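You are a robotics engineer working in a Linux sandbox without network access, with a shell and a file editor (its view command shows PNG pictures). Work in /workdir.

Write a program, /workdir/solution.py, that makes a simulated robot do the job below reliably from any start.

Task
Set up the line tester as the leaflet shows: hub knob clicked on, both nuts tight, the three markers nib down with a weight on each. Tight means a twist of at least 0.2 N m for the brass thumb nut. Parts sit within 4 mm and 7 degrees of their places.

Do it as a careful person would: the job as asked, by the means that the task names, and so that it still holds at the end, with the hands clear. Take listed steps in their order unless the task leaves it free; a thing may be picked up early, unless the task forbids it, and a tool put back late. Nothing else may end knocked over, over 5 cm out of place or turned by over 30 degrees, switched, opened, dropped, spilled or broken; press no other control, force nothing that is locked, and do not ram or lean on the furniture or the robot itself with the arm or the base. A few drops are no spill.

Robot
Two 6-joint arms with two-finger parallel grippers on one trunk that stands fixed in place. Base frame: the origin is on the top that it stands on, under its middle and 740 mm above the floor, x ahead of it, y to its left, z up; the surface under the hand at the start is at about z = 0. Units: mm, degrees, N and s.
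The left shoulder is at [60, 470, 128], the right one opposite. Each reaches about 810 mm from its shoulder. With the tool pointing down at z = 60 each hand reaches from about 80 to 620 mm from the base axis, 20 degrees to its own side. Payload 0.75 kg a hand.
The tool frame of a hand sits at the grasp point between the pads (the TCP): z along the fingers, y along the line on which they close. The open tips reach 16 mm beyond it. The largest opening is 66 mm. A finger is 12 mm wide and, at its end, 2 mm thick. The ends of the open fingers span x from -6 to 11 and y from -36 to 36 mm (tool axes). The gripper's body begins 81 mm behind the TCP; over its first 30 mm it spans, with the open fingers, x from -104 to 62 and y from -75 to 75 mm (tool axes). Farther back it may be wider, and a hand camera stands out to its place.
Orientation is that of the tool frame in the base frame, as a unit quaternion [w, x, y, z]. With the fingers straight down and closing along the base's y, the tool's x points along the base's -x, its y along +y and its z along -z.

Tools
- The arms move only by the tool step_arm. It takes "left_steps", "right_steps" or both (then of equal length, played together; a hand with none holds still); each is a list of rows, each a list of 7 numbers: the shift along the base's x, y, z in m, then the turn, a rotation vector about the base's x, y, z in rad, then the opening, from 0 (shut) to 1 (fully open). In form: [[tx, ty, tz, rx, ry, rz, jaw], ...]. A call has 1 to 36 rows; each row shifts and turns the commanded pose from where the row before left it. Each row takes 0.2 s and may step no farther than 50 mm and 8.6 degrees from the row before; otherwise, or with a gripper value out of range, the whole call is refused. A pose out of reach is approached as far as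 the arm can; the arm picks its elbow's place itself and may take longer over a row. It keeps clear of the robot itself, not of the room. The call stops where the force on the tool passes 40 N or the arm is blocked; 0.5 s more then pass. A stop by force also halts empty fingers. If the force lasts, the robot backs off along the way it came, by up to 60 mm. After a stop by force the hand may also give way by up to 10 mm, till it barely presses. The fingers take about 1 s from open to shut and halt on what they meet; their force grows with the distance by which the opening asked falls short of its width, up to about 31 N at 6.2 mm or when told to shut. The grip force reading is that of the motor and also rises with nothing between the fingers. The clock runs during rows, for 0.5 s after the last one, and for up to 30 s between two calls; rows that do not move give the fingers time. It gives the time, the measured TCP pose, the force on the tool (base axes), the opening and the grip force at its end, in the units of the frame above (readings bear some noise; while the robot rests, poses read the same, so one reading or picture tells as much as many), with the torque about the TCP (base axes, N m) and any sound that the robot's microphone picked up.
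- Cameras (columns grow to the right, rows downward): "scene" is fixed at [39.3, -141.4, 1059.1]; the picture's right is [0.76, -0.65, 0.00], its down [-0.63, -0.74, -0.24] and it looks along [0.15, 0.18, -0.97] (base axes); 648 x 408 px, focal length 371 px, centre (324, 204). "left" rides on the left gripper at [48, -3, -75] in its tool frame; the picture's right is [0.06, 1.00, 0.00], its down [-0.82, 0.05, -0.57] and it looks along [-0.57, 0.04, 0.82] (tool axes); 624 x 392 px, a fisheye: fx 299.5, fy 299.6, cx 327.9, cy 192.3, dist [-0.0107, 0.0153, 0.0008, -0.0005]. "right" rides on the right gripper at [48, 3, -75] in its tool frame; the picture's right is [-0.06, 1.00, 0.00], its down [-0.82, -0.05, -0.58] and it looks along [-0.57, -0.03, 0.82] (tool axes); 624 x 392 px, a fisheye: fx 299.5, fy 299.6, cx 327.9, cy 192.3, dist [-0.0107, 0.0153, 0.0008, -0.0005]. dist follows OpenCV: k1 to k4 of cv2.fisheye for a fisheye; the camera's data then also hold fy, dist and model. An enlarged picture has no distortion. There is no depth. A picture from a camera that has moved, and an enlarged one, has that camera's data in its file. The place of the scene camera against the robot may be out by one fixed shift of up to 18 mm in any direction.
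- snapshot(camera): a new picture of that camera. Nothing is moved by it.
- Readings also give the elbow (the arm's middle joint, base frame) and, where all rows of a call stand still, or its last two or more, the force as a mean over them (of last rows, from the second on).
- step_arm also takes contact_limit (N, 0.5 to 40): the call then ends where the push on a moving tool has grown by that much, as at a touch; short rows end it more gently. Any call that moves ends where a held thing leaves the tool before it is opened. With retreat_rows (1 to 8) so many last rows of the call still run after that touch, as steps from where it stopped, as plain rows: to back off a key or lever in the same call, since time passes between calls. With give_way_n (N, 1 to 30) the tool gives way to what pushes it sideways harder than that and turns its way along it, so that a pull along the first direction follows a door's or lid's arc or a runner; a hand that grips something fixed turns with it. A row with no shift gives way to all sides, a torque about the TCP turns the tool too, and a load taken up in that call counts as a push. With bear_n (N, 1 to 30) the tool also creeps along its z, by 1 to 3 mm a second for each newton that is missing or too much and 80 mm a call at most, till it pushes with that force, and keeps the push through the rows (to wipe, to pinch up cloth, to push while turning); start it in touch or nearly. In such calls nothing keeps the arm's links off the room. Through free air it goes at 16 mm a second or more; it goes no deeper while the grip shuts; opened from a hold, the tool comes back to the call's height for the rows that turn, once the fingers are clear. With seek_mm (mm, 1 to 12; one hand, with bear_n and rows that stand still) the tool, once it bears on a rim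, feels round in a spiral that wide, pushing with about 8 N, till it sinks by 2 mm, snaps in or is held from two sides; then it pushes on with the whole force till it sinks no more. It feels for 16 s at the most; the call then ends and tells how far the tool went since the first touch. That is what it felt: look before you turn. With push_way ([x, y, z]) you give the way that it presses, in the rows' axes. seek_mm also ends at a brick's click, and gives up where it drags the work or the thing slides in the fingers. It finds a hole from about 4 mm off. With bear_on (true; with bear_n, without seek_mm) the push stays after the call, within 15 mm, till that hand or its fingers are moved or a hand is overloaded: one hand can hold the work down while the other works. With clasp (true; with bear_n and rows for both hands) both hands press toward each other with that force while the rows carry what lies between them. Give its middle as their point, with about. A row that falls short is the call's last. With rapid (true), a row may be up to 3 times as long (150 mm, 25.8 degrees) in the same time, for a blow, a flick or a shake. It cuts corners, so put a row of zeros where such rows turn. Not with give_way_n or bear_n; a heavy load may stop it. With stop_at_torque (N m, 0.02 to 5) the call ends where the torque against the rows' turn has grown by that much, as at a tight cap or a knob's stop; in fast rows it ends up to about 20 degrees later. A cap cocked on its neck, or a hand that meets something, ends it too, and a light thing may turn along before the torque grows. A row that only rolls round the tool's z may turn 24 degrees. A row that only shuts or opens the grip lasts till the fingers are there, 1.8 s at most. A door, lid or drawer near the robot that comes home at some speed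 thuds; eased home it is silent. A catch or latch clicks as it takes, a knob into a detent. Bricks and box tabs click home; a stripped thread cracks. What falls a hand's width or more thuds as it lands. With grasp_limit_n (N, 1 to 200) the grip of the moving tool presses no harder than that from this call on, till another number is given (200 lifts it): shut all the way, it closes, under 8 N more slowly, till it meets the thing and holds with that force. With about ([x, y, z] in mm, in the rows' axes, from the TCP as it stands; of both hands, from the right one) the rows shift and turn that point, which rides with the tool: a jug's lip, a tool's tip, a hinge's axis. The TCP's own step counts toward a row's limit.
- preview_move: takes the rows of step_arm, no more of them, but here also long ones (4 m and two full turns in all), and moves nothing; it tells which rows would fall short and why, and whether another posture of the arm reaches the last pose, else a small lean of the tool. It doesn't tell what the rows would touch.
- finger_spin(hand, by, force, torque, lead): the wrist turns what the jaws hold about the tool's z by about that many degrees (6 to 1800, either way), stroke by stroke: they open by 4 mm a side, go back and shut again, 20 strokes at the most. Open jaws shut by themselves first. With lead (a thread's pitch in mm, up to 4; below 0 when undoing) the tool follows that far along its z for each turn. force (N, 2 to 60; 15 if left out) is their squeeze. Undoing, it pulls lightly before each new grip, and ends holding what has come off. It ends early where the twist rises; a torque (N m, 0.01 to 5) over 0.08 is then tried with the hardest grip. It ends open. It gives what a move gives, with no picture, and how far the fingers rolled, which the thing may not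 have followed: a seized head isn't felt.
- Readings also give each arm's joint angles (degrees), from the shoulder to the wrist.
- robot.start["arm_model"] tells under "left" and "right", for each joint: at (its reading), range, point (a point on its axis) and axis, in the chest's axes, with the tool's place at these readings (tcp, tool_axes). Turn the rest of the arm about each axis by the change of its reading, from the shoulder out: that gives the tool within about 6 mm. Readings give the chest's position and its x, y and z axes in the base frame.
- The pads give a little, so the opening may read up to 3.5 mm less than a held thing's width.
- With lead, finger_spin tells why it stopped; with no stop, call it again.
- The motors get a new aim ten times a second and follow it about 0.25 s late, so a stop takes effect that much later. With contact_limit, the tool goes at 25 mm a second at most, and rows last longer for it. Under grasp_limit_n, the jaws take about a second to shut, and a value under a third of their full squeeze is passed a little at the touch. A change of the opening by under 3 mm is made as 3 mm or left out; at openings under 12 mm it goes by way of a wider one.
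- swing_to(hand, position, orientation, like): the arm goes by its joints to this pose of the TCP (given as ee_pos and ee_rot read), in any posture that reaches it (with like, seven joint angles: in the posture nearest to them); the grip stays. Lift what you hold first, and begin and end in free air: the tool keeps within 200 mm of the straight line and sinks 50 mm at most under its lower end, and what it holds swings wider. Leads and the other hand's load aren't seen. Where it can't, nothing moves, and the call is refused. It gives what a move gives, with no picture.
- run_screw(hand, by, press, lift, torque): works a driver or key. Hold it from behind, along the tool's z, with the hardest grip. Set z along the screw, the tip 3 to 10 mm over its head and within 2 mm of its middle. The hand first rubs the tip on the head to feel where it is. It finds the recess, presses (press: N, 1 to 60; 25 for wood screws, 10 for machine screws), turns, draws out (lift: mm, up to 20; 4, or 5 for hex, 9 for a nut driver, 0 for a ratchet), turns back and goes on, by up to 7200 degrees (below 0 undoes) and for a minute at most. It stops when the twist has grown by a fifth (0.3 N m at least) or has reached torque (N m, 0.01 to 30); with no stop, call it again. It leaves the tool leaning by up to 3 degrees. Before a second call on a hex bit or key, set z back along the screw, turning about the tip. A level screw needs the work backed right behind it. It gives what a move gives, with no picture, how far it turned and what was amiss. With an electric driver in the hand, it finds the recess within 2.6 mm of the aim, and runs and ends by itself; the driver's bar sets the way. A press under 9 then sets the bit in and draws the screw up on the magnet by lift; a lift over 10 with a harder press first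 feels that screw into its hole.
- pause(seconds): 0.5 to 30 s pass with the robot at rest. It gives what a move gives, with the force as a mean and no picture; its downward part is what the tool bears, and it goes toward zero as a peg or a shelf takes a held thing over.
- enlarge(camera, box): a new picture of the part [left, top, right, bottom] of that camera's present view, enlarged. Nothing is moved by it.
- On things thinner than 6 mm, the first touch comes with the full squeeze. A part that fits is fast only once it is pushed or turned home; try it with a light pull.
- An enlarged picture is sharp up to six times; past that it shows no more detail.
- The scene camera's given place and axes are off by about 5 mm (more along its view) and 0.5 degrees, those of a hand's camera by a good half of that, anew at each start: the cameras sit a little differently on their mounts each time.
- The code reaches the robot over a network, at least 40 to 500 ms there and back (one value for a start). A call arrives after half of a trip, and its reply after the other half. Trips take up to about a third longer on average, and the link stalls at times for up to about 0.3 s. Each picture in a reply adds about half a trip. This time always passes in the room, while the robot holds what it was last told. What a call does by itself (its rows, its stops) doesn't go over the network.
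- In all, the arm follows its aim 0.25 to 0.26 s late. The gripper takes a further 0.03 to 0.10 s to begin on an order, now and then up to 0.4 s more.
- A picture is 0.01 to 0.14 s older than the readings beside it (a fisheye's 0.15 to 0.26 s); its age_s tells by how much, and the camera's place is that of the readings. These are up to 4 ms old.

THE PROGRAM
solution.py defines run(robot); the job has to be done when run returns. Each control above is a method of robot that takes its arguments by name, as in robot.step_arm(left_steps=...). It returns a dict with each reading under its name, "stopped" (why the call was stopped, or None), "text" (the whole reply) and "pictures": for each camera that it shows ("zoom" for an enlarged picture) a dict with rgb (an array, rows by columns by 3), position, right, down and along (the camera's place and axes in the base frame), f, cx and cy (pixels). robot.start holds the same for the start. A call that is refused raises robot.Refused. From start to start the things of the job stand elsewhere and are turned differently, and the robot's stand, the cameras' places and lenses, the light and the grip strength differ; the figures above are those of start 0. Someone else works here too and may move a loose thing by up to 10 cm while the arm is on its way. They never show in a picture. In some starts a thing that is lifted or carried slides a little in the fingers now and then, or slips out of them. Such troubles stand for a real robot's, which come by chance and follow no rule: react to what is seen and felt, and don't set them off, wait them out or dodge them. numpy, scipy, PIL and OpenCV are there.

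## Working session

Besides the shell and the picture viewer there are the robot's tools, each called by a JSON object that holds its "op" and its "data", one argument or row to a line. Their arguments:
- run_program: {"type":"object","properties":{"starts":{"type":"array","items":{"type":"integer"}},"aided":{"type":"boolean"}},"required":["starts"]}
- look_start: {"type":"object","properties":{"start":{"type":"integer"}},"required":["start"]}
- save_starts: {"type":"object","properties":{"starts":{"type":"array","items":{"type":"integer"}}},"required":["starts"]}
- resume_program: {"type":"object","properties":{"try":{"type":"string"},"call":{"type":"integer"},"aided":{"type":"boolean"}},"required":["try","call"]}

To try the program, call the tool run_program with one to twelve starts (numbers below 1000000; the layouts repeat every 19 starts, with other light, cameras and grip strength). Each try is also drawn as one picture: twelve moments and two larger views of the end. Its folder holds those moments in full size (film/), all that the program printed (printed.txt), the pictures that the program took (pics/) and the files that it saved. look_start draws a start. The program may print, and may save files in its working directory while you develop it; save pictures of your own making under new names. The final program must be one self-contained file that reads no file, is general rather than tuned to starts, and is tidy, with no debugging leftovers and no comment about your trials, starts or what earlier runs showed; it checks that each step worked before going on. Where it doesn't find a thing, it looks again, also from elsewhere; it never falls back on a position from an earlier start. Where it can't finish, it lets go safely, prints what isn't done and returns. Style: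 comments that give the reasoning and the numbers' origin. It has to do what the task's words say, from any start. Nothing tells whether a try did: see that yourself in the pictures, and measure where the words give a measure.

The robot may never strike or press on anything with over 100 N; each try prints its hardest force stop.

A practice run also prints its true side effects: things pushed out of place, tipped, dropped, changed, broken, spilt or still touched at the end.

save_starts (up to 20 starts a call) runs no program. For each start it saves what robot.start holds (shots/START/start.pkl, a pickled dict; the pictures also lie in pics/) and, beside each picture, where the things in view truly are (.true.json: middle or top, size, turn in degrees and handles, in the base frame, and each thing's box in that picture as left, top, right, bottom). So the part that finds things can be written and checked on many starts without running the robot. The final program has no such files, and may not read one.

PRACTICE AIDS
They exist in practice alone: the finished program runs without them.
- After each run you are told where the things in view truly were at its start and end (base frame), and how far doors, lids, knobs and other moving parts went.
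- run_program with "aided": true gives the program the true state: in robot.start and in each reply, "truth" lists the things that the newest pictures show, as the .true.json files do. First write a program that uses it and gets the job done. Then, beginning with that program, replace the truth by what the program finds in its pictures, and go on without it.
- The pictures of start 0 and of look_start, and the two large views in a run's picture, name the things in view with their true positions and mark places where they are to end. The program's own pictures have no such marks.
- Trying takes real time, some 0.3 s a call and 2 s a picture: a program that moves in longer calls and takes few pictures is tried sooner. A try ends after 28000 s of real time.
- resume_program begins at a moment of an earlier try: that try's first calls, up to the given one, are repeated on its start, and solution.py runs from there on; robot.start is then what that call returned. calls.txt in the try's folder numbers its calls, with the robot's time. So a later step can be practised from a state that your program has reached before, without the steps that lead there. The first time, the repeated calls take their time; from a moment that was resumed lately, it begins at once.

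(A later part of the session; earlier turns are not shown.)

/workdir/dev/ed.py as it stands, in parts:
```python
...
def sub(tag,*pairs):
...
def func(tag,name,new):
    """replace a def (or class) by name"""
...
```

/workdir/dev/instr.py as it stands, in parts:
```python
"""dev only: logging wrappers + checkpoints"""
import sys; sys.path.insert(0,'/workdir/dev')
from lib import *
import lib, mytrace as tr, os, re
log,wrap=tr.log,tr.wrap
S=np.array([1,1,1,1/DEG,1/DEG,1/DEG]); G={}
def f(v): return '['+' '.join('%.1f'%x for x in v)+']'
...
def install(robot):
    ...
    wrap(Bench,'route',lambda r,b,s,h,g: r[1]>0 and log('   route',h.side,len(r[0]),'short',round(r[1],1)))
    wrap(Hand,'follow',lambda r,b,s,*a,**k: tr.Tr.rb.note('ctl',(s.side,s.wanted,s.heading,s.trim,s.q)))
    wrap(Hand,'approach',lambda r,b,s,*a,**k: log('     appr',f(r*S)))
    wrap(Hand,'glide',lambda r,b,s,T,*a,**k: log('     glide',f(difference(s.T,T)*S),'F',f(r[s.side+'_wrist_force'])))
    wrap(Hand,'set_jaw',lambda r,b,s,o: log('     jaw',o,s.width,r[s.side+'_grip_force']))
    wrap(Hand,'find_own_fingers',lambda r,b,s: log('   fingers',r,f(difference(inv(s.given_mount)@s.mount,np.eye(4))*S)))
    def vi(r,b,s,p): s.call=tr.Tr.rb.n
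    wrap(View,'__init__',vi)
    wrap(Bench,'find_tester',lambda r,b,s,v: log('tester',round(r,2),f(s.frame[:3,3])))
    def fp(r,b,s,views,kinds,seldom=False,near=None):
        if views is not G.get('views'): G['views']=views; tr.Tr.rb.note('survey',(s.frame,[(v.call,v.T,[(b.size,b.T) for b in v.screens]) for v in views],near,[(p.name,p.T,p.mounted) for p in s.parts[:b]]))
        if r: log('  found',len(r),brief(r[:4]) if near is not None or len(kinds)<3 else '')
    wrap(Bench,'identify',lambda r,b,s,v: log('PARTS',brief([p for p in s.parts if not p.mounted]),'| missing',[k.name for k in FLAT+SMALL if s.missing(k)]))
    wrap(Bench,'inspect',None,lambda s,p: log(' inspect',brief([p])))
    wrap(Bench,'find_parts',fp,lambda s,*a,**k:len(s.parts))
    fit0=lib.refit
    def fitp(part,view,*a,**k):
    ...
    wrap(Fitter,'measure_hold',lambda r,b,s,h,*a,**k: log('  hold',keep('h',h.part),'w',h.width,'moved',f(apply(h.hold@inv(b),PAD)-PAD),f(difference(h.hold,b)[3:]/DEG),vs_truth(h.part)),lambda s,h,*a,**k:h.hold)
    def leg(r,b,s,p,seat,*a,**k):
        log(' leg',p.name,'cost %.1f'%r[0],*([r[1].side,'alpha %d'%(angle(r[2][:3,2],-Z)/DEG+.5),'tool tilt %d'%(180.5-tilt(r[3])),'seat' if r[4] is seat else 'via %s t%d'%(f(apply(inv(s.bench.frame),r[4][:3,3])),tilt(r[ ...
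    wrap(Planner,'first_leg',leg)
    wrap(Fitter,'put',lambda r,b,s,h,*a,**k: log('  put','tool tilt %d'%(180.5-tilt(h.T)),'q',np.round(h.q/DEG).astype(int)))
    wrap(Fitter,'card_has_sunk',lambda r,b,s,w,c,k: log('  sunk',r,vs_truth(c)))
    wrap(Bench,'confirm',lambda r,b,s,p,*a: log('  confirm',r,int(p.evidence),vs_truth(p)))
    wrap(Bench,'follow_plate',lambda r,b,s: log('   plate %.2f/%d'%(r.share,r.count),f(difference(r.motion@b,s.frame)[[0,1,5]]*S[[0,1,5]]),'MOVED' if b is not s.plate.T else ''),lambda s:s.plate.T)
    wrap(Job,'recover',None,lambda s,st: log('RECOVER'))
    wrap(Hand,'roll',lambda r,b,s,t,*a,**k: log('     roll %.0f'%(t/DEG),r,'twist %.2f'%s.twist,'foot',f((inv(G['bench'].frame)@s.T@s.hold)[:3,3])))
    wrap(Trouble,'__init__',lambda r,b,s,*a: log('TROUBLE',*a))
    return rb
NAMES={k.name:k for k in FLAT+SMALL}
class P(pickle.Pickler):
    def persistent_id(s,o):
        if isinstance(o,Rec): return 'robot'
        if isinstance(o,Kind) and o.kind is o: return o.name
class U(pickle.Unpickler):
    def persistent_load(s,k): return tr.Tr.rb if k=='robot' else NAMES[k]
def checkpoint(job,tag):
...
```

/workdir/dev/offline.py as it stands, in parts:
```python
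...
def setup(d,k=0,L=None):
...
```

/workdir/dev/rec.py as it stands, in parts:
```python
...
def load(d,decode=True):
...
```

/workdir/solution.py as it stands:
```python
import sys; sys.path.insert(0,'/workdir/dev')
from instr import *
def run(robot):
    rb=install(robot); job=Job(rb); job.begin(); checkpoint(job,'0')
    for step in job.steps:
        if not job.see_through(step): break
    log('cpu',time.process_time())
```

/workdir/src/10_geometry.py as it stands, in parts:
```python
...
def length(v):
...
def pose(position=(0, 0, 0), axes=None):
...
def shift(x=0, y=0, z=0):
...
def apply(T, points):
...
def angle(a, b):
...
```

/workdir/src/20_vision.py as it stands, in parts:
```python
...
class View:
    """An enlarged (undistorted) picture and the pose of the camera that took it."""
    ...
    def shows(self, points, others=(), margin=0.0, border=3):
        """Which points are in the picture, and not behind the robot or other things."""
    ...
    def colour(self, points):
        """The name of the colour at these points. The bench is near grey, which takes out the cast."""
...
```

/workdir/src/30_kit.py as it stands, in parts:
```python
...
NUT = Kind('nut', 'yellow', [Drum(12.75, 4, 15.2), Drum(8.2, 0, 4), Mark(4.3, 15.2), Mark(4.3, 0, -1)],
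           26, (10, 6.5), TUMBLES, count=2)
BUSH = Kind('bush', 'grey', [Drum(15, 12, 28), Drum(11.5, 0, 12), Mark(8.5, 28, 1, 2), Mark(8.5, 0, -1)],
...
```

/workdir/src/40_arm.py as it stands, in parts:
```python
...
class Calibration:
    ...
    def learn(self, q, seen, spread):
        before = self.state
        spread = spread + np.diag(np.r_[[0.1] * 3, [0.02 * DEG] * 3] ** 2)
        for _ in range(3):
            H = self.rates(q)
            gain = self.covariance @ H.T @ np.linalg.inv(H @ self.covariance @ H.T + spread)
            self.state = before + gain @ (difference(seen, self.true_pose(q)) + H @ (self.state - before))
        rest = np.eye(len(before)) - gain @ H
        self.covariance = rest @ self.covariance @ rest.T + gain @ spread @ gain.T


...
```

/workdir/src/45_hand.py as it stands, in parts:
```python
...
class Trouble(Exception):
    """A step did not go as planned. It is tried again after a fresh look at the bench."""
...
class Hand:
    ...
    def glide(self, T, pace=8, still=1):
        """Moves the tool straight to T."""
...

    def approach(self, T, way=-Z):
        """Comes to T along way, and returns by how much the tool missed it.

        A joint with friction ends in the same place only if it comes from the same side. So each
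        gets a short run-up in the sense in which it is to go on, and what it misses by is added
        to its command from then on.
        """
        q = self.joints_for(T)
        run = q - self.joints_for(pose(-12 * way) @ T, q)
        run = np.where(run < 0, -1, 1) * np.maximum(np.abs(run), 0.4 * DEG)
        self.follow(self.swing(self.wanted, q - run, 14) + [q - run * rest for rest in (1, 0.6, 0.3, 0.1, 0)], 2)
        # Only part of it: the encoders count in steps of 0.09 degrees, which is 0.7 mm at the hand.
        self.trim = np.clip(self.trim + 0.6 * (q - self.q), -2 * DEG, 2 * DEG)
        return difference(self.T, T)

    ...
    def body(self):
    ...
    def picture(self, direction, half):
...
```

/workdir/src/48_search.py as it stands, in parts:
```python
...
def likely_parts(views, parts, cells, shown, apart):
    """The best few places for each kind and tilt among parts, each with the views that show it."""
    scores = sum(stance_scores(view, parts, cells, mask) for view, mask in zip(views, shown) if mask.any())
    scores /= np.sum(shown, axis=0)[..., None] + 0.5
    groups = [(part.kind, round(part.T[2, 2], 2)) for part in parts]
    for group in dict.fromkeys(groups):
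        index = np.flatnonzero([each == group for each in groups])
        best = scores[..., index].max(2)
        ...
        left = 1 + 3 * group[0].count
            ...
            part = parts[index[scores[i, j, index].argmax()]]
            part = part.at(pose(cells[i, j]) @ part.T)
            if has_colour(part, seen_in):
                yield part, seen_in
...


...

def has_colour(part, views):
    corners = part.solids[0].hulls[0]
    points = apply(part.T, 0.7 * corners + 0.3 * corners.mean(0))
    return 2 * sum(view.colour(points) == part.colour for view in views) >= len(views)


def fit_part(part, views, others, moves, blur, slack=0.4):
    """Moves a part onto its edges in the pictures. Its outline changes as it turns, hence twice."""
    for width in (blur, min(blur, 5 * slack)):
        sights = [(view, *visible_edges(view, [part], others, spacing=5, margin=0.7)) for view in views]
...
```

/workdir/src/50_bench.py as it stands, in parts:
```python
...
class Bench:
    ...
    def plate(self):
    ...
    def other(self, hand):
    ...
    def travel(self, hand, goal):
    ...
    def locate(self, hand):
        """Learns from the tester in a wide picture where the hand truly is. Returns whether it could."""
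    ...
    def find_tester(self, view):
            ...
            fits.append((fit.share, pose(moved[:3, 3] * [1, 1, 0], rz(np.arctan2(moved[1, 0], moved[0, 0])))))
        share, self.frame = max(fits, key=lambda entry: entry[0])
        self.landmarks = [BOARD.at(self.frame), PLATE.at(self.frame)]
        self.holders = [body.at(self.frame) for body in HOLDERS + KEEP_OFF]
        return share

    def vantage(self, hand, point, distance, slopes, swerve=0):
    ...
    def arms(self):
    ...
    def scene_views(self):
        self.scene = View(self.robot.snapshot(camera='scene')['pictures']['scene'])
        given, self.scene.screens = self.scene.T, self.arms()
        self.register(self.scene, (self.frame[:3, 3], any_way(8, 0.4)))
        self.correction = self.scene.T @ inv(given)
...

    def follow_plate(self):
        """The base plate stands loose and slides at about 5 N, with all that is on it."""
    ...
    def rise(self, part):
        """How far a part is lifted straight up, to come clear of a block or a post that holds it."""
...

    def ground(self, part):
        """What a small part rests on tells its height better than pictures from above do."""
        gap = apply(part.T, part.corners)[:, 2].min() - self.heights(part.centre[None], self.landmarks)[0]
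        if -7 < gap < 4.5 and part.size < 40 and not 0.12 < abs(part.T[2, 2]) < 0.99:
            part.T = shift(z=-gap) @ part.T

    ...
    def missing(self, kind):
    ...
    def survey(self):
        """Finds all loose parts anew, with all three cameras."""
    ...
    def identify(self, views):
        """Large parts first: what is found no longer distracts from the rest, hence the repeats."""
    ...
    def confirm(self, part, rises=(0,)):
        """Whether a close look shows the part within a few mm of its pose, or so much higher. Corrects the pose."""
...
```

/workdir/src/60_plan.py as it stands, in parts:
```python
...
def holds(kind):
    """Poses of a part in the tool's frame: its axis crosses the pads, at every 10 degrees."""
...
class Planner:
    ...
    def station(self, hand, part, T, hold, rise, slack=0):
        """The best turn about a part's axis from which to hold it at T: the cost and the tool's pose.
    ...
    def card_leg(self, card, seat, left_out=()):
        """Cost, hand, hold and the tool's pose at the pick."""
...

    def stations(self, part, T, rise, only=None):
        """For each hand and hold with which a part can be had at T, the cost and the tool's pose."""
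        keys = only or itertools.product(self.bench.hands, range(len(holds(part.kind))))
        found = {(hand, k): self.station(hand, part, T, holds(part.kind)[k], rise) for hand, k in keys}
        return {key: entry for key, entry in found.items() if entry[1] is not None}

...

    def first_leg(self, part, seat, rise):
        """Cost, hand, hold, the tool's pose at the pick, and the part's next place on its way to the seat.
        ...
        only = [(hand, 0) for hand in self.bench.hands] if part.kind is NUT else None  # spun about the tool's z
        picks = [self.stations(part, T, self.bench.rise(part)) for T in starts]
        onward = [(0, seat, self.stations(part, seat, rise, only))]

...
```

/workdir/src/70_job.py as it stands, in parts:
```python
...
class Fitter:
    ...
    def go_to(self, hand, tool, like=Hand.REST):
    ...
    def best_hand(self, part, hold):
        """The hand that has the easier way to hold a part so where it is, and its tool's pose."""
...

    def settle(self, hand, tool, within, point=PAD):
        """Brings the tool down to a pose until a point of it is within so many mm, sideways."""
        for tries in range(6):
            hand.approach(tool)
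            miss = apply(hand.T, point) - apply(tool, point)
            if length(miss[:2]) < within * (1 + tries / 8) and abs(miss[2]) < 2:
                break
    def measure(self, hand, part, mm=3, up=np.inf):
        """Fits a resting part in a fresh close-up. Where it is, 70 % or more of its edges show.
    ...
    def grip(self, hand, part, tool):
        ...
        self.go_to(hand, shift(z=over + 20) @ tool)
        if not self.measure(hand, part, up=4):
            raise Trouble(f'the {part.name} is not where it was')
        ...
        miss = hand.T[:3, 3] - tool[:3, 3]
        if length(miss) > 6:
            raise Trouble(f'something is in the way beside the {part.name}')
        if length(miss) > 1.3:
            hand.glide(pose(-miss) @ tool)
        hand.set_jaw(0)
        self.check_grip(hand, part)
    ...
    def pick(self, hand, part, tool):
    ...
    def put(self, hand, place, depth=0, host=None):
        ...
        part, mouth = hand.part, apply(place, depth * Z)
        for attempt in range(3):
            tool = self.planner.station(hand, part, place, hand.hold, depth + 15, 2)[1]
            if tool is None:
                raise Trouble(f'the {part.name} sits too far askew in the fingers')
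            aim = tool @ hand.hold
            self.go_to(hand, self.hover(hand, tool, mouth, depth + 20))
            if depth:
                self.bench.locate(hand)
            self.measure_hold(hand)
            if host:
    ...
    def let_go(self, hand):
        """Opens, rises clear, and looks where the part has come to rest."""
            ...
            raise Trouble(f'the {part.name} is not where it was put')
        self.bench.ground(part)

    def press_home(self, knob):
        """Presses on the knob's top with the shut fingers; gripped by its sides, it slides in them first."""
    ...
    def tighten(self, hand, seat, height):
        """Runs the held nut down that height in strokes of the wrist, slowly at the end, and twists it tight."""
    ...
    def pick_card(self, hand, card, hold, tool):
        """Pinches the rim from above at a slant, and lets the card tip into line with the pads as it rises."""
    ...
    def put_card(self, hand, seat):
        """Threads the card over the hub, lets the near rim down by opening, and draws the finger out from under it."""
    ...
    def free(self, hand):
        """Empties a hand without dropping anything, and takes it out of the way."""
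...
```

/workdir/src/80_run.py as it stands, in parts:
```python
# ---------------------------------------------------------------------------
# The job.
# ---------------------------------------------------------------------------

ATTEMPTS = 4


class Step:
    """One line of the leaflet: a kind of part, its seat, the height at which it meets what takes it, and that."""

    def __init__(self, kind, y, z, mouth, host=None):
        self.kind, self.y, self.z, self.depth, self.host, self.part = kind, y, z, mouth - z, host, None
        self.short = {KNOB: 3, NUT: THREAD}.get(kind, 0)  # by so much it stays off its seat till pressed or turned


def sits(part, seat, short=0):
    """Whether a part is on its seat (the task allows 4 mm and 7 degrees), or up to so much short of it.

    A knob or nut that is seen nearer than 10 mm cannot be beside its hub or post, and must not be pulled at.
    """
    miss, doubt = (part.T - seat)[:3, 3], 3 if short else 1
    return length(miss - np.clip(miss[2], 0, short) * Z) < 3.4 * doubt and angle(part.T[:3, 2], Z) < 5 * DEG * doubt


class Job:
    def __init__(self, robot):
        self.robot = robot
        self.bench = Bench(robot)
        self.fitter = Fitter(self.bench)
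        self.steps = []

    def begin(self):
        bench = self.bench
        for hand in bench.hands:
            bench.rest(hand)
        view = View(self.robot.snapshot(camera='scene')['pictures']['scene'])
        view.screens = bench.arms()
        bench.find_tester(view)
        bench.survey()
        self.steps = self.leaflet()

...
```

```bash
cd /workdir && grep -h " tester " runs/*/trace.txt | awk '{print $4}' | sort -n | head -3 | tr '\n' ' '; cat > tmp/e.py <<'E'
from ed import *
func('48','has_colour','''
def has_colour(part, views):
    corners = part.solids[0].hulls[0]
    points = apply(part.T, 0.7 * corners + 0.3 * corners.mean(0))
    votes = [view.colour(points) for view in views if view.shows(points).mean() > 0.8]
    if part.kind in MARKERS.values():  # glare can turn any cap grey, but nothing turns the black one red or blue
        votes = [vote for vote in votes if vote in ('red', 'blue')] or votes
    return bool(votes) and 2 * votes.count(part.colour) >= len(votes)
''')
sub('50','''    def ground(self, part):''','''    def ground(self, part, within=4.5):''','if -7 < gap < 4.5 and','if -7 < gap < within and',
'''        share, self.frame = max(fits, key=lambda entry: entry[0])
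        self.landmarks = [BOARD.at(self.frame), PLATE.at(self.frame)]
        self.holders = [body.at(self.frame) for body in HOLDERS + KEEP_OFF]
        return share
''','''        share, frame = max(fits, key=lambda entry: entry[0])
        if share > 0.45:
            self.frame, self.landmarks = frame, [BOARD.at(frame), PLATE.at(frame)]
            self.holders = [body.at(frame) for body in HOLDERS + KEEP_OFF]
        return share > 0.45

    def overview(self):
        view = View(self.robot.snapshot(camera='scene')['pictures']['scene'])
        view.screens = self.arms()
        return view

    def look_for_tester(self):
        """With the arms at rest, then swung out of the picture, then swung in so that their cameras help."""
        for outward in (0, 50, -50):
            for hand, side in zip(self.hands, (-1, 1)):
                self.travel(hand, hand.REST + [side * outward * DEG, 0, 0, 0, 0, 0])
            views = [self.overview()] + [hand.picture(AHEAD, 0.95) for hand in self.hands if outward < 0]
            if any(map(self.find_tester, views)):
                return
        raise Trouble('the tester is not to be seen')
''',
'''        self.scene = View(self.robot.snapshot(camera='scene')['pictures']['scene'])
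        given, self.scene.screens = self.scene.T, self.arms()
''','''        self.scene = self.overview()
        given = self.scene.T
''')
sub('70','''    def settle(self, hand, tool, within, point=PAD):''','''    def settle(self, hand, tool, within, point=PAD, tries=6):''',
'''        for tries in range(6):
''','''        for k in range(tries):
''','(1 + tries / 8)','(1 + k / 8)',
'''if not self.measure(hand, part, up=4):''','''if not self.measure(hand, part, up=3 if self.bench.locate(hand) else 7):''',
'''        if length(miss) > 6:
''','''        if length(miss) > 7:
''',
'''        if length(miss) > 1.3:
            hand.glide(pose(-miss) @ tool)
''','''        if length(miss[:2]) > 1.4 or abs(miss[2]) > 2:
            self.settle(hand, tool, 1.4, tries=3)
''',
'''            if depth:
                self.bench.locate(hand)
''','''            self.bench.locate(hand)
''',
'''            if depth:
                self.settle(hand, shift(z=depth + 4) @ tool, 0.6, foot)
''','''            if not depth:
                return hand.glide(shift(z=-3) @ tool, 6)
            self.settle(hand, shift(z=depth + 4) @ tool, 0.6, foot)
''',
'''        for attempt in range(3):
            tool = self.planner.station(hand, part, place, hand.hold, depth + 15, 2)[1]
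            if tool is None:
                raise''','''        for _ in range(3):
            for slack in (1, 3, 6):
                tool = self.planner.station(hand, part, place, hand.hold, depth + 15, slack)[1]
                if tool is not None:
                    break
            else:
                raise''',
'self.bench.ground(part)','self.bench.ground(part, 8)',
'''    def press_home(self, knob):''','''    def straighten(self, hand, seat):
        """A marker leans in its bush by up to 4 mm at the top. Led by its weight, just off it, it comes upright."""
        self.settle(hand, pose(seat[:3, 3] + 1.5 * Z - (hand.aim @ hand.hold)[:3, 3]) @ hand.aim, 0.7, hand.hold[:3, 3], run_up=3)

    def press_home(self, knob):''',
'point=PAD, tries=6):','point=PAD, tries=6, run_up=12):','''            hand.approach(tool)
            miss = apply''','''            hand.approach(tool, run_up)
            miss = apply''')
sub('45','def approach(self, T, way=-Z):','def approach(self, T, run_up=12):','''Comes to T along way, and returns by how much the tool missed it.''','''Comes down to T from run_up mm above it, and returns by how much the tool missed it.''',
'pose(-12 * way) @ T','shift(z=run_up) @ T')
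sub('60','def stations(self, part, T, rise, only=None):','def stations(self, part, T, rise, only=None, slack=0):',
'holds(part.kind)[k], rise) for','holds(part.kind)[k], rise, slack) for',
'def first_leg(self, part, seat, rise):','def first_leg(self, part, seat, rise, slack=0):',
'self.bench.rise(part)) for T in starts]','self.bench.rise(part), slack=slack) for T in starts]',
'self.stations(part, seat, rise, only))]','self.stations(part, seat, rise, only, slack))]')
sub('30','26, (10, 6.5), TUMBLES','26, (10, 13, 6.5), TUMBLES')
open('/workdir/src/80_run.py','w').write('''# ---------------------------------------------------------------------------
# The job.
# ---------------------------------------------------------------------------

ATTEMPTS = 5


class Step:
    """One line of the leaflet: a kind of part, its seat, the height at which it meets what takes it, and that."""

    def __init__(self, kind, y, z, mouth, host=None):
        self.kind, self.y, self.z, self.depth, self.host, self.part = kind, y, z, mouth - z, host, None
        self.short = {KNOB: 3, NUT: THREAD}.get(kind, 0)  # by so much it stays off its seat till pressed or turned


def sits(part, seat, short=0):
    """Whether a part is on its seat, or up to so much short of it.

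    Its post or hole centres it better than a picture tells: beside them it would be 12 mm off or
    more. A knob or nut gets the benefit of the doubt, since pulling at it would lift the tester.
    """
    miss, doubt = (part.T - seat)[:3, 3], 1.6 if short else 1
    return (length(miss[:2]) < 6.5 * doubt and -4 * doubt < miss[2] < short + 3.2 * doubt
            and angle(part.T[:3, 2], Z) < 5.5 * DEG * doubt)


class Job:
    def __init__(self, robot):
        self.bench = Bench(robot)
        self.fitter = Fitter(self.bench)
        self.mishaps = (Trouble, robot.Refused)
        self.steps = []

    def begin(self):
        self.bench.look_for_tester()
        self.bench.survey()
        self.steps = self.leaflet()

    def leaflet(self):
        """Each marker goes into the hole beside the dot of its colour."""
        colours = max(itertools.permutations(MARKERS),
                      key=lambda order: sum(self.bench.dots[pair] for pair in zip(HOLES, order)))
        turntable, bridge = Step(TURNTABLE, 0, 29, SPINDLE_TOP), Step(BRIDGE, 0, 79, POST_TOP)
        bushes = [Step(BUSH, y, 79, 91, bridge) for y in HOLES]
        markers = [Step(MARKERS[colour], bush.y, 39, 107, bush) for colour, bush in zip(colours, bushes)]
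        return [Step(RING, 0, PLATE_TOP, SPINDLE_TOP), turntable, Step(CARD, 0, 37, 59, turntable),
                Step(KNOB, 0, 39, 59, turntable), *(Step(SLEEVE, y, PLATE_TOP, POST_TOP) for y in POSTS), bridge,
                *(Step(NUT, y, 91, POST_TOP) for y in POSTS), *bushes, *markers,
                *(Step(WEIGHT, marker.y, 162, 177, marker) for marker in markers)]

    def seat(self, step):
        return self.bench.plate.T @ shift(0, step.y, step.z)

    def fetch(self, part, seat, rise):
        """Gets a part into a hand that can put it on its seat, by way of other places if need be."""
        fitter, planner = self.fitter, self.fitter.planner
        if part.kind is CARD:
            cost, *leg = planner.card_leg(part, seat)
            if cost == np.inf:
                raise Trouble('no way to take the card')
            fitter.pick_card(leg[0], part, *leg[1:])
            return leg[0]
        for _ in range(6):
            # Where there is no way with room to spare, the fingertips may brush what the part lies on.
            legs = (planner.first_leg(part, seat, rise, slack) for slack in (0, 2, 4))
            cost, *leg = next((leg for leg in legs if leg[0] < np.inf), [np.inf])
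            if cost == np.inf:
                break
            hand, hold, tool, place = leg
            part.T = tool @ hold
            if part.kind is TURNTABLE:  # once held it fills the picture, so the arm is located at its goal beforehand
                fitter.go_to(hand, shift(z=60) @ planner.station(hand, part, place, hold, rise, 4)[1])
                self.bench.locate(hand)
            fitter.pick(hand, part, tool)
            if place is seat:
                return hand
            fitter.put(hand, place)
            fitter.let_go(hand)
        raise Trouble(f'no way to take the {part.name}')

    def mount(self, step):
        bench, fitter, seat = self.bench, self.fitter, self.seat(step)
        loose = [part for part in bench.parts if part.kind is step.kind and not part.mounted]
        if not loose:
            raise Trouble(f'no {step.kind.name} is to be seen')
        part, hand, height = min(loose, key=lambda part: length(part.centre - seat[:3, 3])), None, step.short
        if not sits(part, seat, step.short):
            hand = self.fetch(part, seat, step.depth + 20)
            bench.follow_plate()
            seat = self.seat(step)
            if step.kind is CARD:
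                fitter.put_card(hand, seat)
            else:
                fitter.put(hand, seat @ shift(z=height), step.depth - height, step.host and step.host.part)
        elif step.kind in (NUT, WEIGHT):
            hand, tool = fitter.best_hand(part, holds(step.kind)[0])
            fitter.grip(hand, part, tool)
            height = (part.T - seat)[2, 3]
        if step.kind is NUT:
            fitter.tighten(hand, seat, height)
        if step.kind is WEIGHT:
            fitter.straighten(hand, seat)
        if hand and hand.part:
            fitter.let_go(hand)
        if step.kind is KNOB:
            fitter.press_home(part)
        bench.follow_plate()
        if not sits(part, self.seat(step)):
            raise Trouble(f'the {part.name} does not sit in its place')
        step.part, part.mounted, part.T = part, True, self.seat(step)

    def free_hands(self):
        for hand in sorted(self.bench.hands, key=lambda hand: -hand.T[2, 3]):
            self.fitter.free(hand)

    def recover(self, step):
        """Frees the hands, and finds out anew how things stand."""
        bench = self.bench
        self.fitter.planner.failed += [hand.aim for hand in bench.hands]
        self.free_hands()
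        bench.follow_plate()
        # A part that was let go or let fall over its seat may well be on it.
        part = step.kind.at(self.seat(step))
        bench.parts = [other for other in bench.parts if other.kind is not step.kind or other.mounted
                       or length((other.centre - part.centre)[:2]) > 30]
        if bench.missing(step.kind) and bench.confirm(part, np.arange(0, step.short + 1, 3)):
            bench.parts.append(part)
        else:
            bench.survey()

    def insist(self, action, remedy):
        for attempt in range(ATTEMPTS):
            try:
                if attempt:
                    remedy()
                return action()
            except self.mishaps as mishap:
                print(f'Trouble: {mishap}.')
        raise Trouble(f'{ATTEMPTS} attempts have failed')

    def review(self, within):
        """A weight in its place proves all that is under it. One that is farther off is due again."""
        self.bench.follow_plate()
        for step in self.steps:
            if step.kind is WEIGHT and step.part:
                if not self.bench.confirm(step.part) or length((step.part.T - self.seat(step))[:2, 3]) > within:
                    step.part.mounted, step.part = False, None

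    def work(self):
        self.insist(self.begin, self.free_hands)
        # The task allows 4 mm and a close look is good to 1 mm, so there is a margin as long as it can be had.
        for within in (2.6, 2.6, 3, 3.4, 4):
            for step in self.steps:
                if not step.part:
                    self.insist(functools.partial(self.mount, step), functools.partial(self.recover, step))
            self.insist(functools.partial(self.review, within), self.free_hands)
            if all(step.part for step in self.steps):
                break


def run(robot):
    job = Job(robot)
    try:
        job.work()
    except Trouble as trouble:
        print(f'Giving up: {trouble}.')
    finally:
        for hand in job.bench.hands * 2:  # twice, in case one hand is in the other's way
            with contextlib.suppress(*job.mishaps):
                job.fitter.free(hand)
    undone = [step.kind.name for step in job.steps if not step.part] if job.steps else ['the whole job']
    print(f'Not done: {", ".join(undone)}.' if undone else 'The line tester is set up.')
''')
sub('dev/instr.py',"log('tester',round(r,2),f(s.frame[:3,3]))","log('tester',r,r and f(s.frame[:3,3]))",
"    wrap(Job,'recover'","    wrap(Job,'begin',lambda r,b,s: checkpoint(s,'0'))\n    wrap(Job,'review',lambda r,b,s,w: log('REVIEW',[bool(x.part) for x in s.steps[-3:]]))\n    wrap(Job,'recover'",
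"if isinstance(o,Rec): return 'robot'","if isinstance(o,Rec): return 'robot'\n        if o is tr.Tr.rb.Refused: return 'refused'",
"return tr.Tr.rb if k=='robot' else NAMES[k]","return tr.Tr.rb if k=='robot' else getattr(tr.Tr.rb,'Refused',Trouble) if k=='refused' else NAMES[k]")
open('/workdir/dev/devsol.py','w').write('''import sys; sys.path.insert(0,'/workdir/dev')
import instr, lib, time, resource
def run(robot):
    lib.run(instr.install(robot)); instr.log('cpu',time.process_time(),'MB',resource.getrusage(0).ru_maxrss//1000)
''')
E
dev/py tmp/e.py; cp dev/devsol.py solution.py; cat > tmp/n.py <<'E'
from offline import *
import resource
for d,c in (('016_start8',868),('016_start15',800)):
    d='/workdir/runs/'+d; L=load(d,False); S=[e[2] for e in L if e[0]=='note' and e[1]=='survey']
    k=[i for i,s in enumerate(S) if s[2] is None and s[1][0][0]<c][-1]
    B,views,truth=setup(d,k,L); del L; B.inspect=lambda p:None; B.parts=[]; t=time.time(); B.identify(views)
    print([(p.name,apply(inv(B.frame),p.centre)) for p in B.parts if 'marker' in p.name],time.time()-t,resource.getrusage(0).ru_maxrss//1000)
E
dev/py tmp/n.py
```

```text
0.69 0.7 0.7 [('blue marker', array([-90.84, 216.06,  82.47])), ('red marker', array([-91.38, 335.62,  81.86])), ('black marker', array([-91. , 275. ,  81.5]))] 50.38801717758179 891
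[('blue marker', array([-90.49, 215.61,  82.15])), ('red marker', array([-91.14, 334.95,  82.33])), ('black marker', array([-91.17, 274.78,  82.18]))] 71.58647656440735 912
```

```bash
cd /workdir && wc -l src/*.py && cat solution.py && ls runs | tail -20
```

```text
   268 src/10_geometry.py
   217 src/20_vision.py
    75 src/30_kit.py
   144 src/40_arm.py
   257 src/45_hand.py
   140 src/48_search.py
   425 src/50_bench.py
   153 src/60_plan.py
   350 src/70_job.py
   172 src/80_run.py
  2201 total
import sys; sys.path.insert(0,'/workdir/dev')
import instr, lib, time, resource
def run(robot):
    lib.run(instr.install(robot)); instr.log('cpu',time.process_time(),'MB',resource.getrusage(0).ru_maxrss//1000)
011_start11
011_start2
012_start11
013_start11
014_start0
014_start1
014_start13
014_start2
014_start3
014_start4
015_start0
015_start13
015_start2
015_start3
015_start6
015_start9
016_start10
016_start15
016_start5
016_start8
```

```bash
cd /workdir && cat src/80_run.py && cat dev/instr.py
```

```text
# ---------------------------------------------------------------------------
# The job.
# ---------------------------------------------------------------------------

ATTEMPTS = 5


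class Step:
    """One line of the leaflet: a kind of part, its seat, the height at which it meets what takes it, and that."""

    def __init__(self, kind, y, z, mouth, host=None):
        self.kind, self.y, self.z, self.depth, self.host, self.part = kind, y, z, mouth - z, host, None
        self.short = {KNOB: 3, NUT: THREAD}.get(kind, 0)  # by so much it stays off its seat till pressed or turned


def sits(part, seat, short=0):
    """Whether a part is on its seat, or up to so much short of it.

    Its post or hole centres it better than a picture tells: beside them it would be 12 mm off or
    more. A knob or nut gets the benefit of the doubt, since pulling at it would lift the tester.
    """
    miss, doubt = (part.T - seat)[:3, 3], 1.6 if short else 1
    return (length(miss[:2]) < 6.5 * doubt and -4 * doubt < miss[2] < short + 3.2 * doubt
            and angle(part.T[:3, 2], Z) < 5.5 * DEG * doubt)


class Job:
    def __init__(self, robot):
        self.bench = Bench(robot)
        self.fitter = Fitter(self.bench)
        self.mishaps = (Trouble, robot.Refused)
        self.steps = []

    def begin(self):
        self.bench.look_for_tester()
        self.bench.survey()
        self.steps = self.leaflet()

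    def leaflet(self):
        """Each marker goes into the hole beside the dot of its colour."""
        colours = max(itertools.permutations(MARKERS),
                      key=lambda order: sum(self.bench.dots[pair] for pair in zip(HOLES, order)))
        turntable, bridge = Step(TURNTABLE, 0, 29, SPINDLE_TOP), Step(BRIDGE, 0, 79, POST_TOP)
        bushes = [Step(BUSH, y, 79, 91, bridge) for y in HOLES]
        markers = [Step(MARKERS[colour], bush.y, 39, 107, bush) for colour, bush in zip(colours, bushes)]
        return [Step(RING, 0, PLATE_TOP, SPINDLE_TOP), turntable, Step(CARD, 0, 37, 59, turntable),
                Step(KNOB, 0, 39, 59, turntable), *(Step(SLEEVE, y, PLATE_TOP, POST_TOP) for y in POSTS), bridge,
                *(Step(NUT, y, 91, POST_TOP) for y in POSTS), *bushes, *markers,
                *(Step(WEIGHT, marker.y, 162, 177, marker) for marker in markers)]

    def seat(self, step):
        return self.bench.plate.T @ shift(0, step.y, step.z)

    def fetch(self, part, seat, rise):
        """Gets a part into a hand that can put it on its seat, by way of other places if need be."""
        fitter, planner = self.fitter, self.fitter.planner
        if part.kind is CARD:
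            cost, *leg = planner.card_leg(part, seat)
            if cost == np.inf:
                raise Trouble('no way to take the card')
            fitter.pick_card(leg[0], part, *leg[1:])
            return leg[0]
        for _ in range(6):
            # Where there is no way with room to spare, the fingertips may brush what the part lies on.
            legs = (planner.first_leg(part, seat, rise, slack) for slack in (0, 2, 4))
            cost, *leg = next((leg for leg in legs if leg[0] < np.inf), [np.inf])
            if cost == np.inf:
                break
            hand, hold, tool, place = leg
            part.T = tool @ hold
            if part.kind is TURNTABLE:  # once held it fills the picture, so the arm is located at its goal beforehand
                fitter.go_to(hand, shift(z=60) @ planner.station(hand, part, place, hold, rise, 4)[1])
                self.bench.locate(hand)
            fitter.pick(hand, part, tool)
            if place is seat:
                return hand
            fitter.put(hand, place)
            fitter.let_go(hand)
        raise Trouble(f'no way to take the {part.name}')

    def mount(self, step):
        bench, fitter, seat = self.bench, self.fitter, self.seat(step)
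        loose = [part for part in bench.parts if part.kind is step.kind and not part.mounted]
        if not loose:
            raise Trouble(f'no {step.kind.name} is to be seen')
        part, hand, height = min(loose, key=lambda part: length(part.centre - seat[:3, 3])), None, step.short
        if not sits(part, seat, step.short):
            hand = self.fetch(part, seat, step.depth + 20)
            bench.follow_plate()
            seat = self.seat(step)
            if step.kind is CARD:
                fitter.put_card(hand, seat)
            else:
                fitter.put(hand, seat @ shift(z=height), step.depth - height, step.host and step.host.part)
        elif step.kind in (NUT, WEIGHT):
            hand, tool = fitter.best_hand(part, holds(step.kind)[0])
            fitter.grip(hand, part, tool)
            height = (part.T - seat)[2, 3]
        if step.kind is NUT:
            fitter.tighten(hand, seat, height)
        if step.kind is WEIGHT:
            fitter.straighten(hand, seat)
        if hand and hand.part:
            fitter.let_go(hand)
        if step.kind is KNOB:
            fitter.press_home(part)
        bench.follow_plate()
        if not sits(part, self.seat(step)):
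            raise Trouble(f'the {part.name} does not sit in its place')
        step.part, part.mounted, part.T = part, True, self.seat(step)

    def free_hands(self):
        for hand in sorted(self.bench.hands, key=lambda hand: -hand.T[2, 3]):
            self.fitter.free(hand)

    def recover(self, step):
        """Frees the hands, and finds out anew how things stand."""
        bench = self.bench
        self.fitter.planner.failed += [hand.aim for hand in bench.hands]
        self.free_hands()
        bench.follow_plate()
        # A part that was let go or let fall over its seat may well be on it.
        part = step.kind.at(self.seat(step))
        bench.parts = [other for other in bench.parts if other.kind is not step.kind or other.mounted
                       or length((other.centre - part.centre)[:2]) > 30]
        if bench.missing(step.kind) and bench.confirm(part, np.arange(0, step.short + 1, 3)):
            bench.parts.append(part)
        else:
            bench.survey()

    def insist(self, action, remedy):
        for attempt in range(ATTEMPTS):
            try:
                if attempt:
                    remedy()
                return action()
            except self.mishaps as mishap:
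                print(f'Trouble: {mishap}.')
        raise Trouble(f'{ATTEMPTS} attempts have failed')

    def review(self, within):
        """A weight in its place proves all that is under it. One that is farther off is due again."""
        self.bench.follow_plate()
        for step in self.steps:
            if step.kind is WEIGHT and step.part:
                if not self.bench.confirm(step.part) or length((step.part.T - self.seat(step))[:2, 3]) > within:
                    step.part.mounted, step.part = False, None

    def work(self):
        self.insist(self.begin, self.free_hands)
        # The task allows 4 mm and a close look is good to 1 mm, so there is a margin as long as it can be had.
        for within in (2.6, 2.6, 3, 3.4, 4):
            for step in self.steps:
                if not step.part:
                    self.insist(functools.partial(self.mount, step), functools.partial(self.recover, step))
            self.insist(functools.partial(self.review, within), self.free_hands)
            if all(step.part for step in self.steps):
                break


def run(robot):
    job = Job(robot)
    try:
        job.work()
    except Trouble as trouble:
        print(f'Giving up: {trouble}.')
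    finally:
        for hand in job.bench.hands * 2:  # twice, in case one hand is in the other's way
            with contextlib.suppress(*job.mishaps):
                job.fitter.free(hand)
    undone = [step.kind.name for step in job.steps if not step.part] if job.steps else ['the whole job']
    print(f'Not done: {", ".join(undone)}.' if undone else 'The line tester is set up.')
"""dev only: logging wrappers + checkpoints"""
import sys; sys.path.insert(0,'/workdir/dev')
from lib import *
import lib, mytrace as tr, os, re
log,wrap=tr.log,tr.wrap
S=np.array([1,1,1,1/DEG,1/DEG,1/DEG]); G={}
def f(v): return '['+' '.join('%.1f'%x for x in v)+']'
def tilt(T): return angle(T[:3,2],Z)/DEG
def vs_truth(part):
    B=G['bench']; off=np.array([359,-30 if B.frame[1,3]<20 else 70,0]); c=apply(inv(B.frame),part.centre)+off
    m=[(length(c-t['centre']),i,t) for i,t in enumerate(G.get('truth') or []) if part.name.split()[-1] in t['name']]
    s='%s rig%s t%.1f'%(part.name,f(c-off),tilt(part.T))
    if m and min(m)[0]<150: t=min(m)[2]; s+=' (err%s true t%d)'%(f(c-t['centre']),t['tilt'])
    return s
def brief(ps): return '; '.join('%s %s t%d e%d'%(p.name.split()[-1][:4],str(np.round(apply(inv(G['bench'].frame),p.centre)).astype(int).tolist()).replace(' ',''),tilt(p.T)+.5,p.evidence) for p in ps)
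def extra(text): return ' | '.join(l for l in text.split('\n') if l and not re.match(r'(time|left_|right_|chest|\w+ joints allow)',l))[:400]
def install(robot):
    rb=tr.Tr.rb=Rec(robot); put=rb._put
    def _put(name,k,r,dt):
        if isinstance(r,dict):
            if r.get('pictures'): G['truth']=r.get('truth')
            if name in('step_arm','finger_spin','swing_to') and extra(r['text']): log('   TEXT',name,extra(r['text']))
        elif isinstance(r,str): log('   ',name,r[:200])
        put(name,k,r,dt)
    rb._put=_put
    if G.get('done'): return rb
    G['done']=1
    wrap(Bench,'__init__',lambda r,b,s,*a: G.update(bench=s))
    def reg(r,b,s,v,d): log('   reg',r and '%.2f/%d'%(r.share,r.count),f(apply(v.T@inv(b),d[0])-d[0]),f(difference(v.T,b)[3:]/DEG))
    wrap(Bench,'register',reg,lambda s,v,d:v.T)
    wrap(Bench,'route',lambda r,b,s,h,g: r[1]>0 and log('   route',h.side,len(r[0]),'short',round(r[1],1)))
    wrap(Hand,'follow',lambda r,b,s,*a,**k: tr.Tr.rb.note('ctl',(s.side,s.wanted,s.heading,s.trim,s.q)))
    wrap(Hand,'approach',lambda r,b,s,*a,**k: log('     appr',f(r*S)))
    wrap(Hand,'glide',lambda r,b,s,T,*a,**k: log('     glide',f(difference(s.T,T)*S),'F',f(r[s.side+'_wrist_force'])))
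    wrap(Hand,'set_jaw',lambda r,b,s,o: log('     jaw',o,s.width,r[s.side+'_grip_force']))
    wrap(Hand,'find_own_fingers',lambda r,b,s: log('   fingers',r,f(difference(inv(s.given_mount)@s.mount,np.eye(4))*S)))
    def vi(r,b,s,p): s.call=tr.Tr.rb.n
    wrap(View,'__init__',vi)
    wrap(Bench,'find_tester',lambda r,b,s,v: log('tester',r,r and f(s.frame[:3,3])))
    def fp(r,b,s,views,kinds,seldom=False,near=None):
        if views is not G.get('views'): G['views']=views; tr.Tr.rb.note('survey',(s.frame,[(v.call,v.T,[(b.size,b.T) for b in v.screens]) for v in views],near,[(p.name,p.T,p.mounted) for p in s.parts[:b]]))
        if r: log('  found',len(r),brief(r[:4]) if near is not None or len(kinds)<3 else '')
    wrap(Bench,'identify',lambda r,b,s,v: log('PARTS',brief([p for p in s.parts if not p.mounted]),'| missing',[k.name for k in FLAT+SMALL if s.missing(k)]))
    wrap(Bench,'inspect',None,lambda s,p: log(' inspect',brief([p])))
    wrap(Bench,'find_parts',fp,lambda s,*a,**k:len(s.parts))
    fit0=lib.refit
    def fitp(part,view,*a,**k):
        r=fit0(part,view,*a,**k); G['fit']=(r,[view],part.T); return r
    lib.refit=fitp
    wrap(Fitter,'watch_card',lambda r,b,s,h,*a,**k: log('  watch',keep('w',h.part),'w',h.width,'moved',f(h.hold[:3,3]-b[:3,3]),f(difference(h.hold,b)[3:]/DEG),vs_truth(h.part)),lambda s,h,*a,**k:h.hold)
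    wrap(Fitter,'lower',lambda r,b,s,h,t,d,p: log('  lower',r,f(apply(h.T,p)-apply(t,p)),'calls',tr.Tr.rb.n-b),lambda *a:tr.Tr.rb.n)
    wrap(Job,'mount',lambda r,b,s,st: (log('MOUNTED',st.kind.name),checkpoint(s,str(s.steps.index(st)+1))),lambda s,st: log('STEP',s.steps.index(st)+1,st.kind.name))
    def keep(tag,part):
        r,views,T=G['fit']; v=views[-1]; p,t=visible_edges(v,[part.at(T)],G['bench'].things(part),5,.7); tr.Tr.rb.note('fit',(v.call,v.T,p,t,tag,T)); return '%.2f/%d'%(r.share,r.count)
    wrap(Fitter,'measure',lambda r,b,s,h,p,*a,**k: log('  measure',keep('m',p),'moved',f(p.centre-b),vs_truth(p)),lambda s,h,p,*a,**k:p.centre)
    wrap(Fitter,'measure_hold',lambda r,b,s,h,*a,**k: log('  hold',keep('h',h.part),'w',h.width,'moved',f(apply(h.hold@inv(b),PAD)-PAD),f(difference(h.hold,b)[3:]/DEG),vs_truth(h.part)),lambda s,h,*a,**k:h.hold)
    def leg(r,b,s,p,seat,*a,**k):
        log(' leg',p.name,'cost %.1f'%r[0],*([r[1].side,'alpha %d'%(angle(r[2][:3,2],-Z)/DEG+.5),'tool tilt %d'%(180.5-tilt(r[3])),'seat' if r[4] is seat else 'via %s t%d'%(f(apply(inv(s.bench.frame),r[4][:3,3])),tilt(r[4]))] if len(r)>1 else []))
    wrap(Planner,'first_leg',leg)
    wrap(Fitter,'put',lambda r,b,s,h,*a,**k: log('  put','tool tilt %d'%(180.5-tilt(h.T)),'q',np.round(h.q/DEG).astype(int)))
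    wrap(Fitter,'card_has_sunk',lambda r,b,s,w,c,k: log('  sunk',r,vs_truth(c)))
    wrap(Bench,'confirm',lambda r,b,s,p,*a: log('  confirm',r,int(p.evidence),vs_truth(p)))
    wrap(Bench,'follow_plate',lambda r,b,s: log('   plate %.2f/%d'%(r.share,r.count),f(difference(r.motion@b,s.frame)[[0,1,5]]*S[[0,1,5]]),'MOVED' if b is not s.plate.T else ''),lambda s:s.plate.T)
    wrap(Job,'begin',lambda r,b,s: checkpoint(s,'0'))
    wrap(Job,'review',lambda r,b,s,w: log('REVIEW',[bool(x.part) for x in s.steps[-3:]]))
    wrap(Job,'recover',None,lambda s,st: log('RECOVER'))
    wrap(Hand,'roll',lambda r,b,s,t,*a,**k: log('     roll %.0f'%(t/DEG),r,'twist %.2f'%s.twist,'foot',f((inv(G['bench'].frame)@s.T@s.hold)[:3,3])))
    wrap(Trouble,'__init__',lambda r,b,s,*a: log('TROUBLE',*a))
    return rb
NAMES={k.name:k for k in FLAT+SMALL}
class P(pickle.Pickler):
    def persistent_id(s,o):
        if isinstance(o,Rec): return 'robot'
        if o is tr.Tr.rb.Refused: return 'refused'
        if isinstance(o,Kind) and o.kind is o: return o.name
class U(pickle.Unpickler):
    def persistent_load(s,k): return tr.Tr.rb if k=='robot' else getattr(tr.Tr.rb,'Refused',Trouble) if k=='refused' else NAMES[k]
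def checkpoint(job,tag):
    with open('ck_%s.pkl'%tag,'wb') as fh: P(fh).dump(job)
    log('CHECKPOINT',tag)
def restore(path):
    job=U(open(path,'rb')).load(); G['bench']=job.bench
    for p in job.bench.parts:
        for k,v in p.kind.__dict__.items():
            if k not in('T','mounted','evidence'): setattr(p,k,v)
    B=job.bench; B.__dict__.setdefault('feared',[]); job.fitter.planner.__dict__.setdefault('failed',[])
    return job
```

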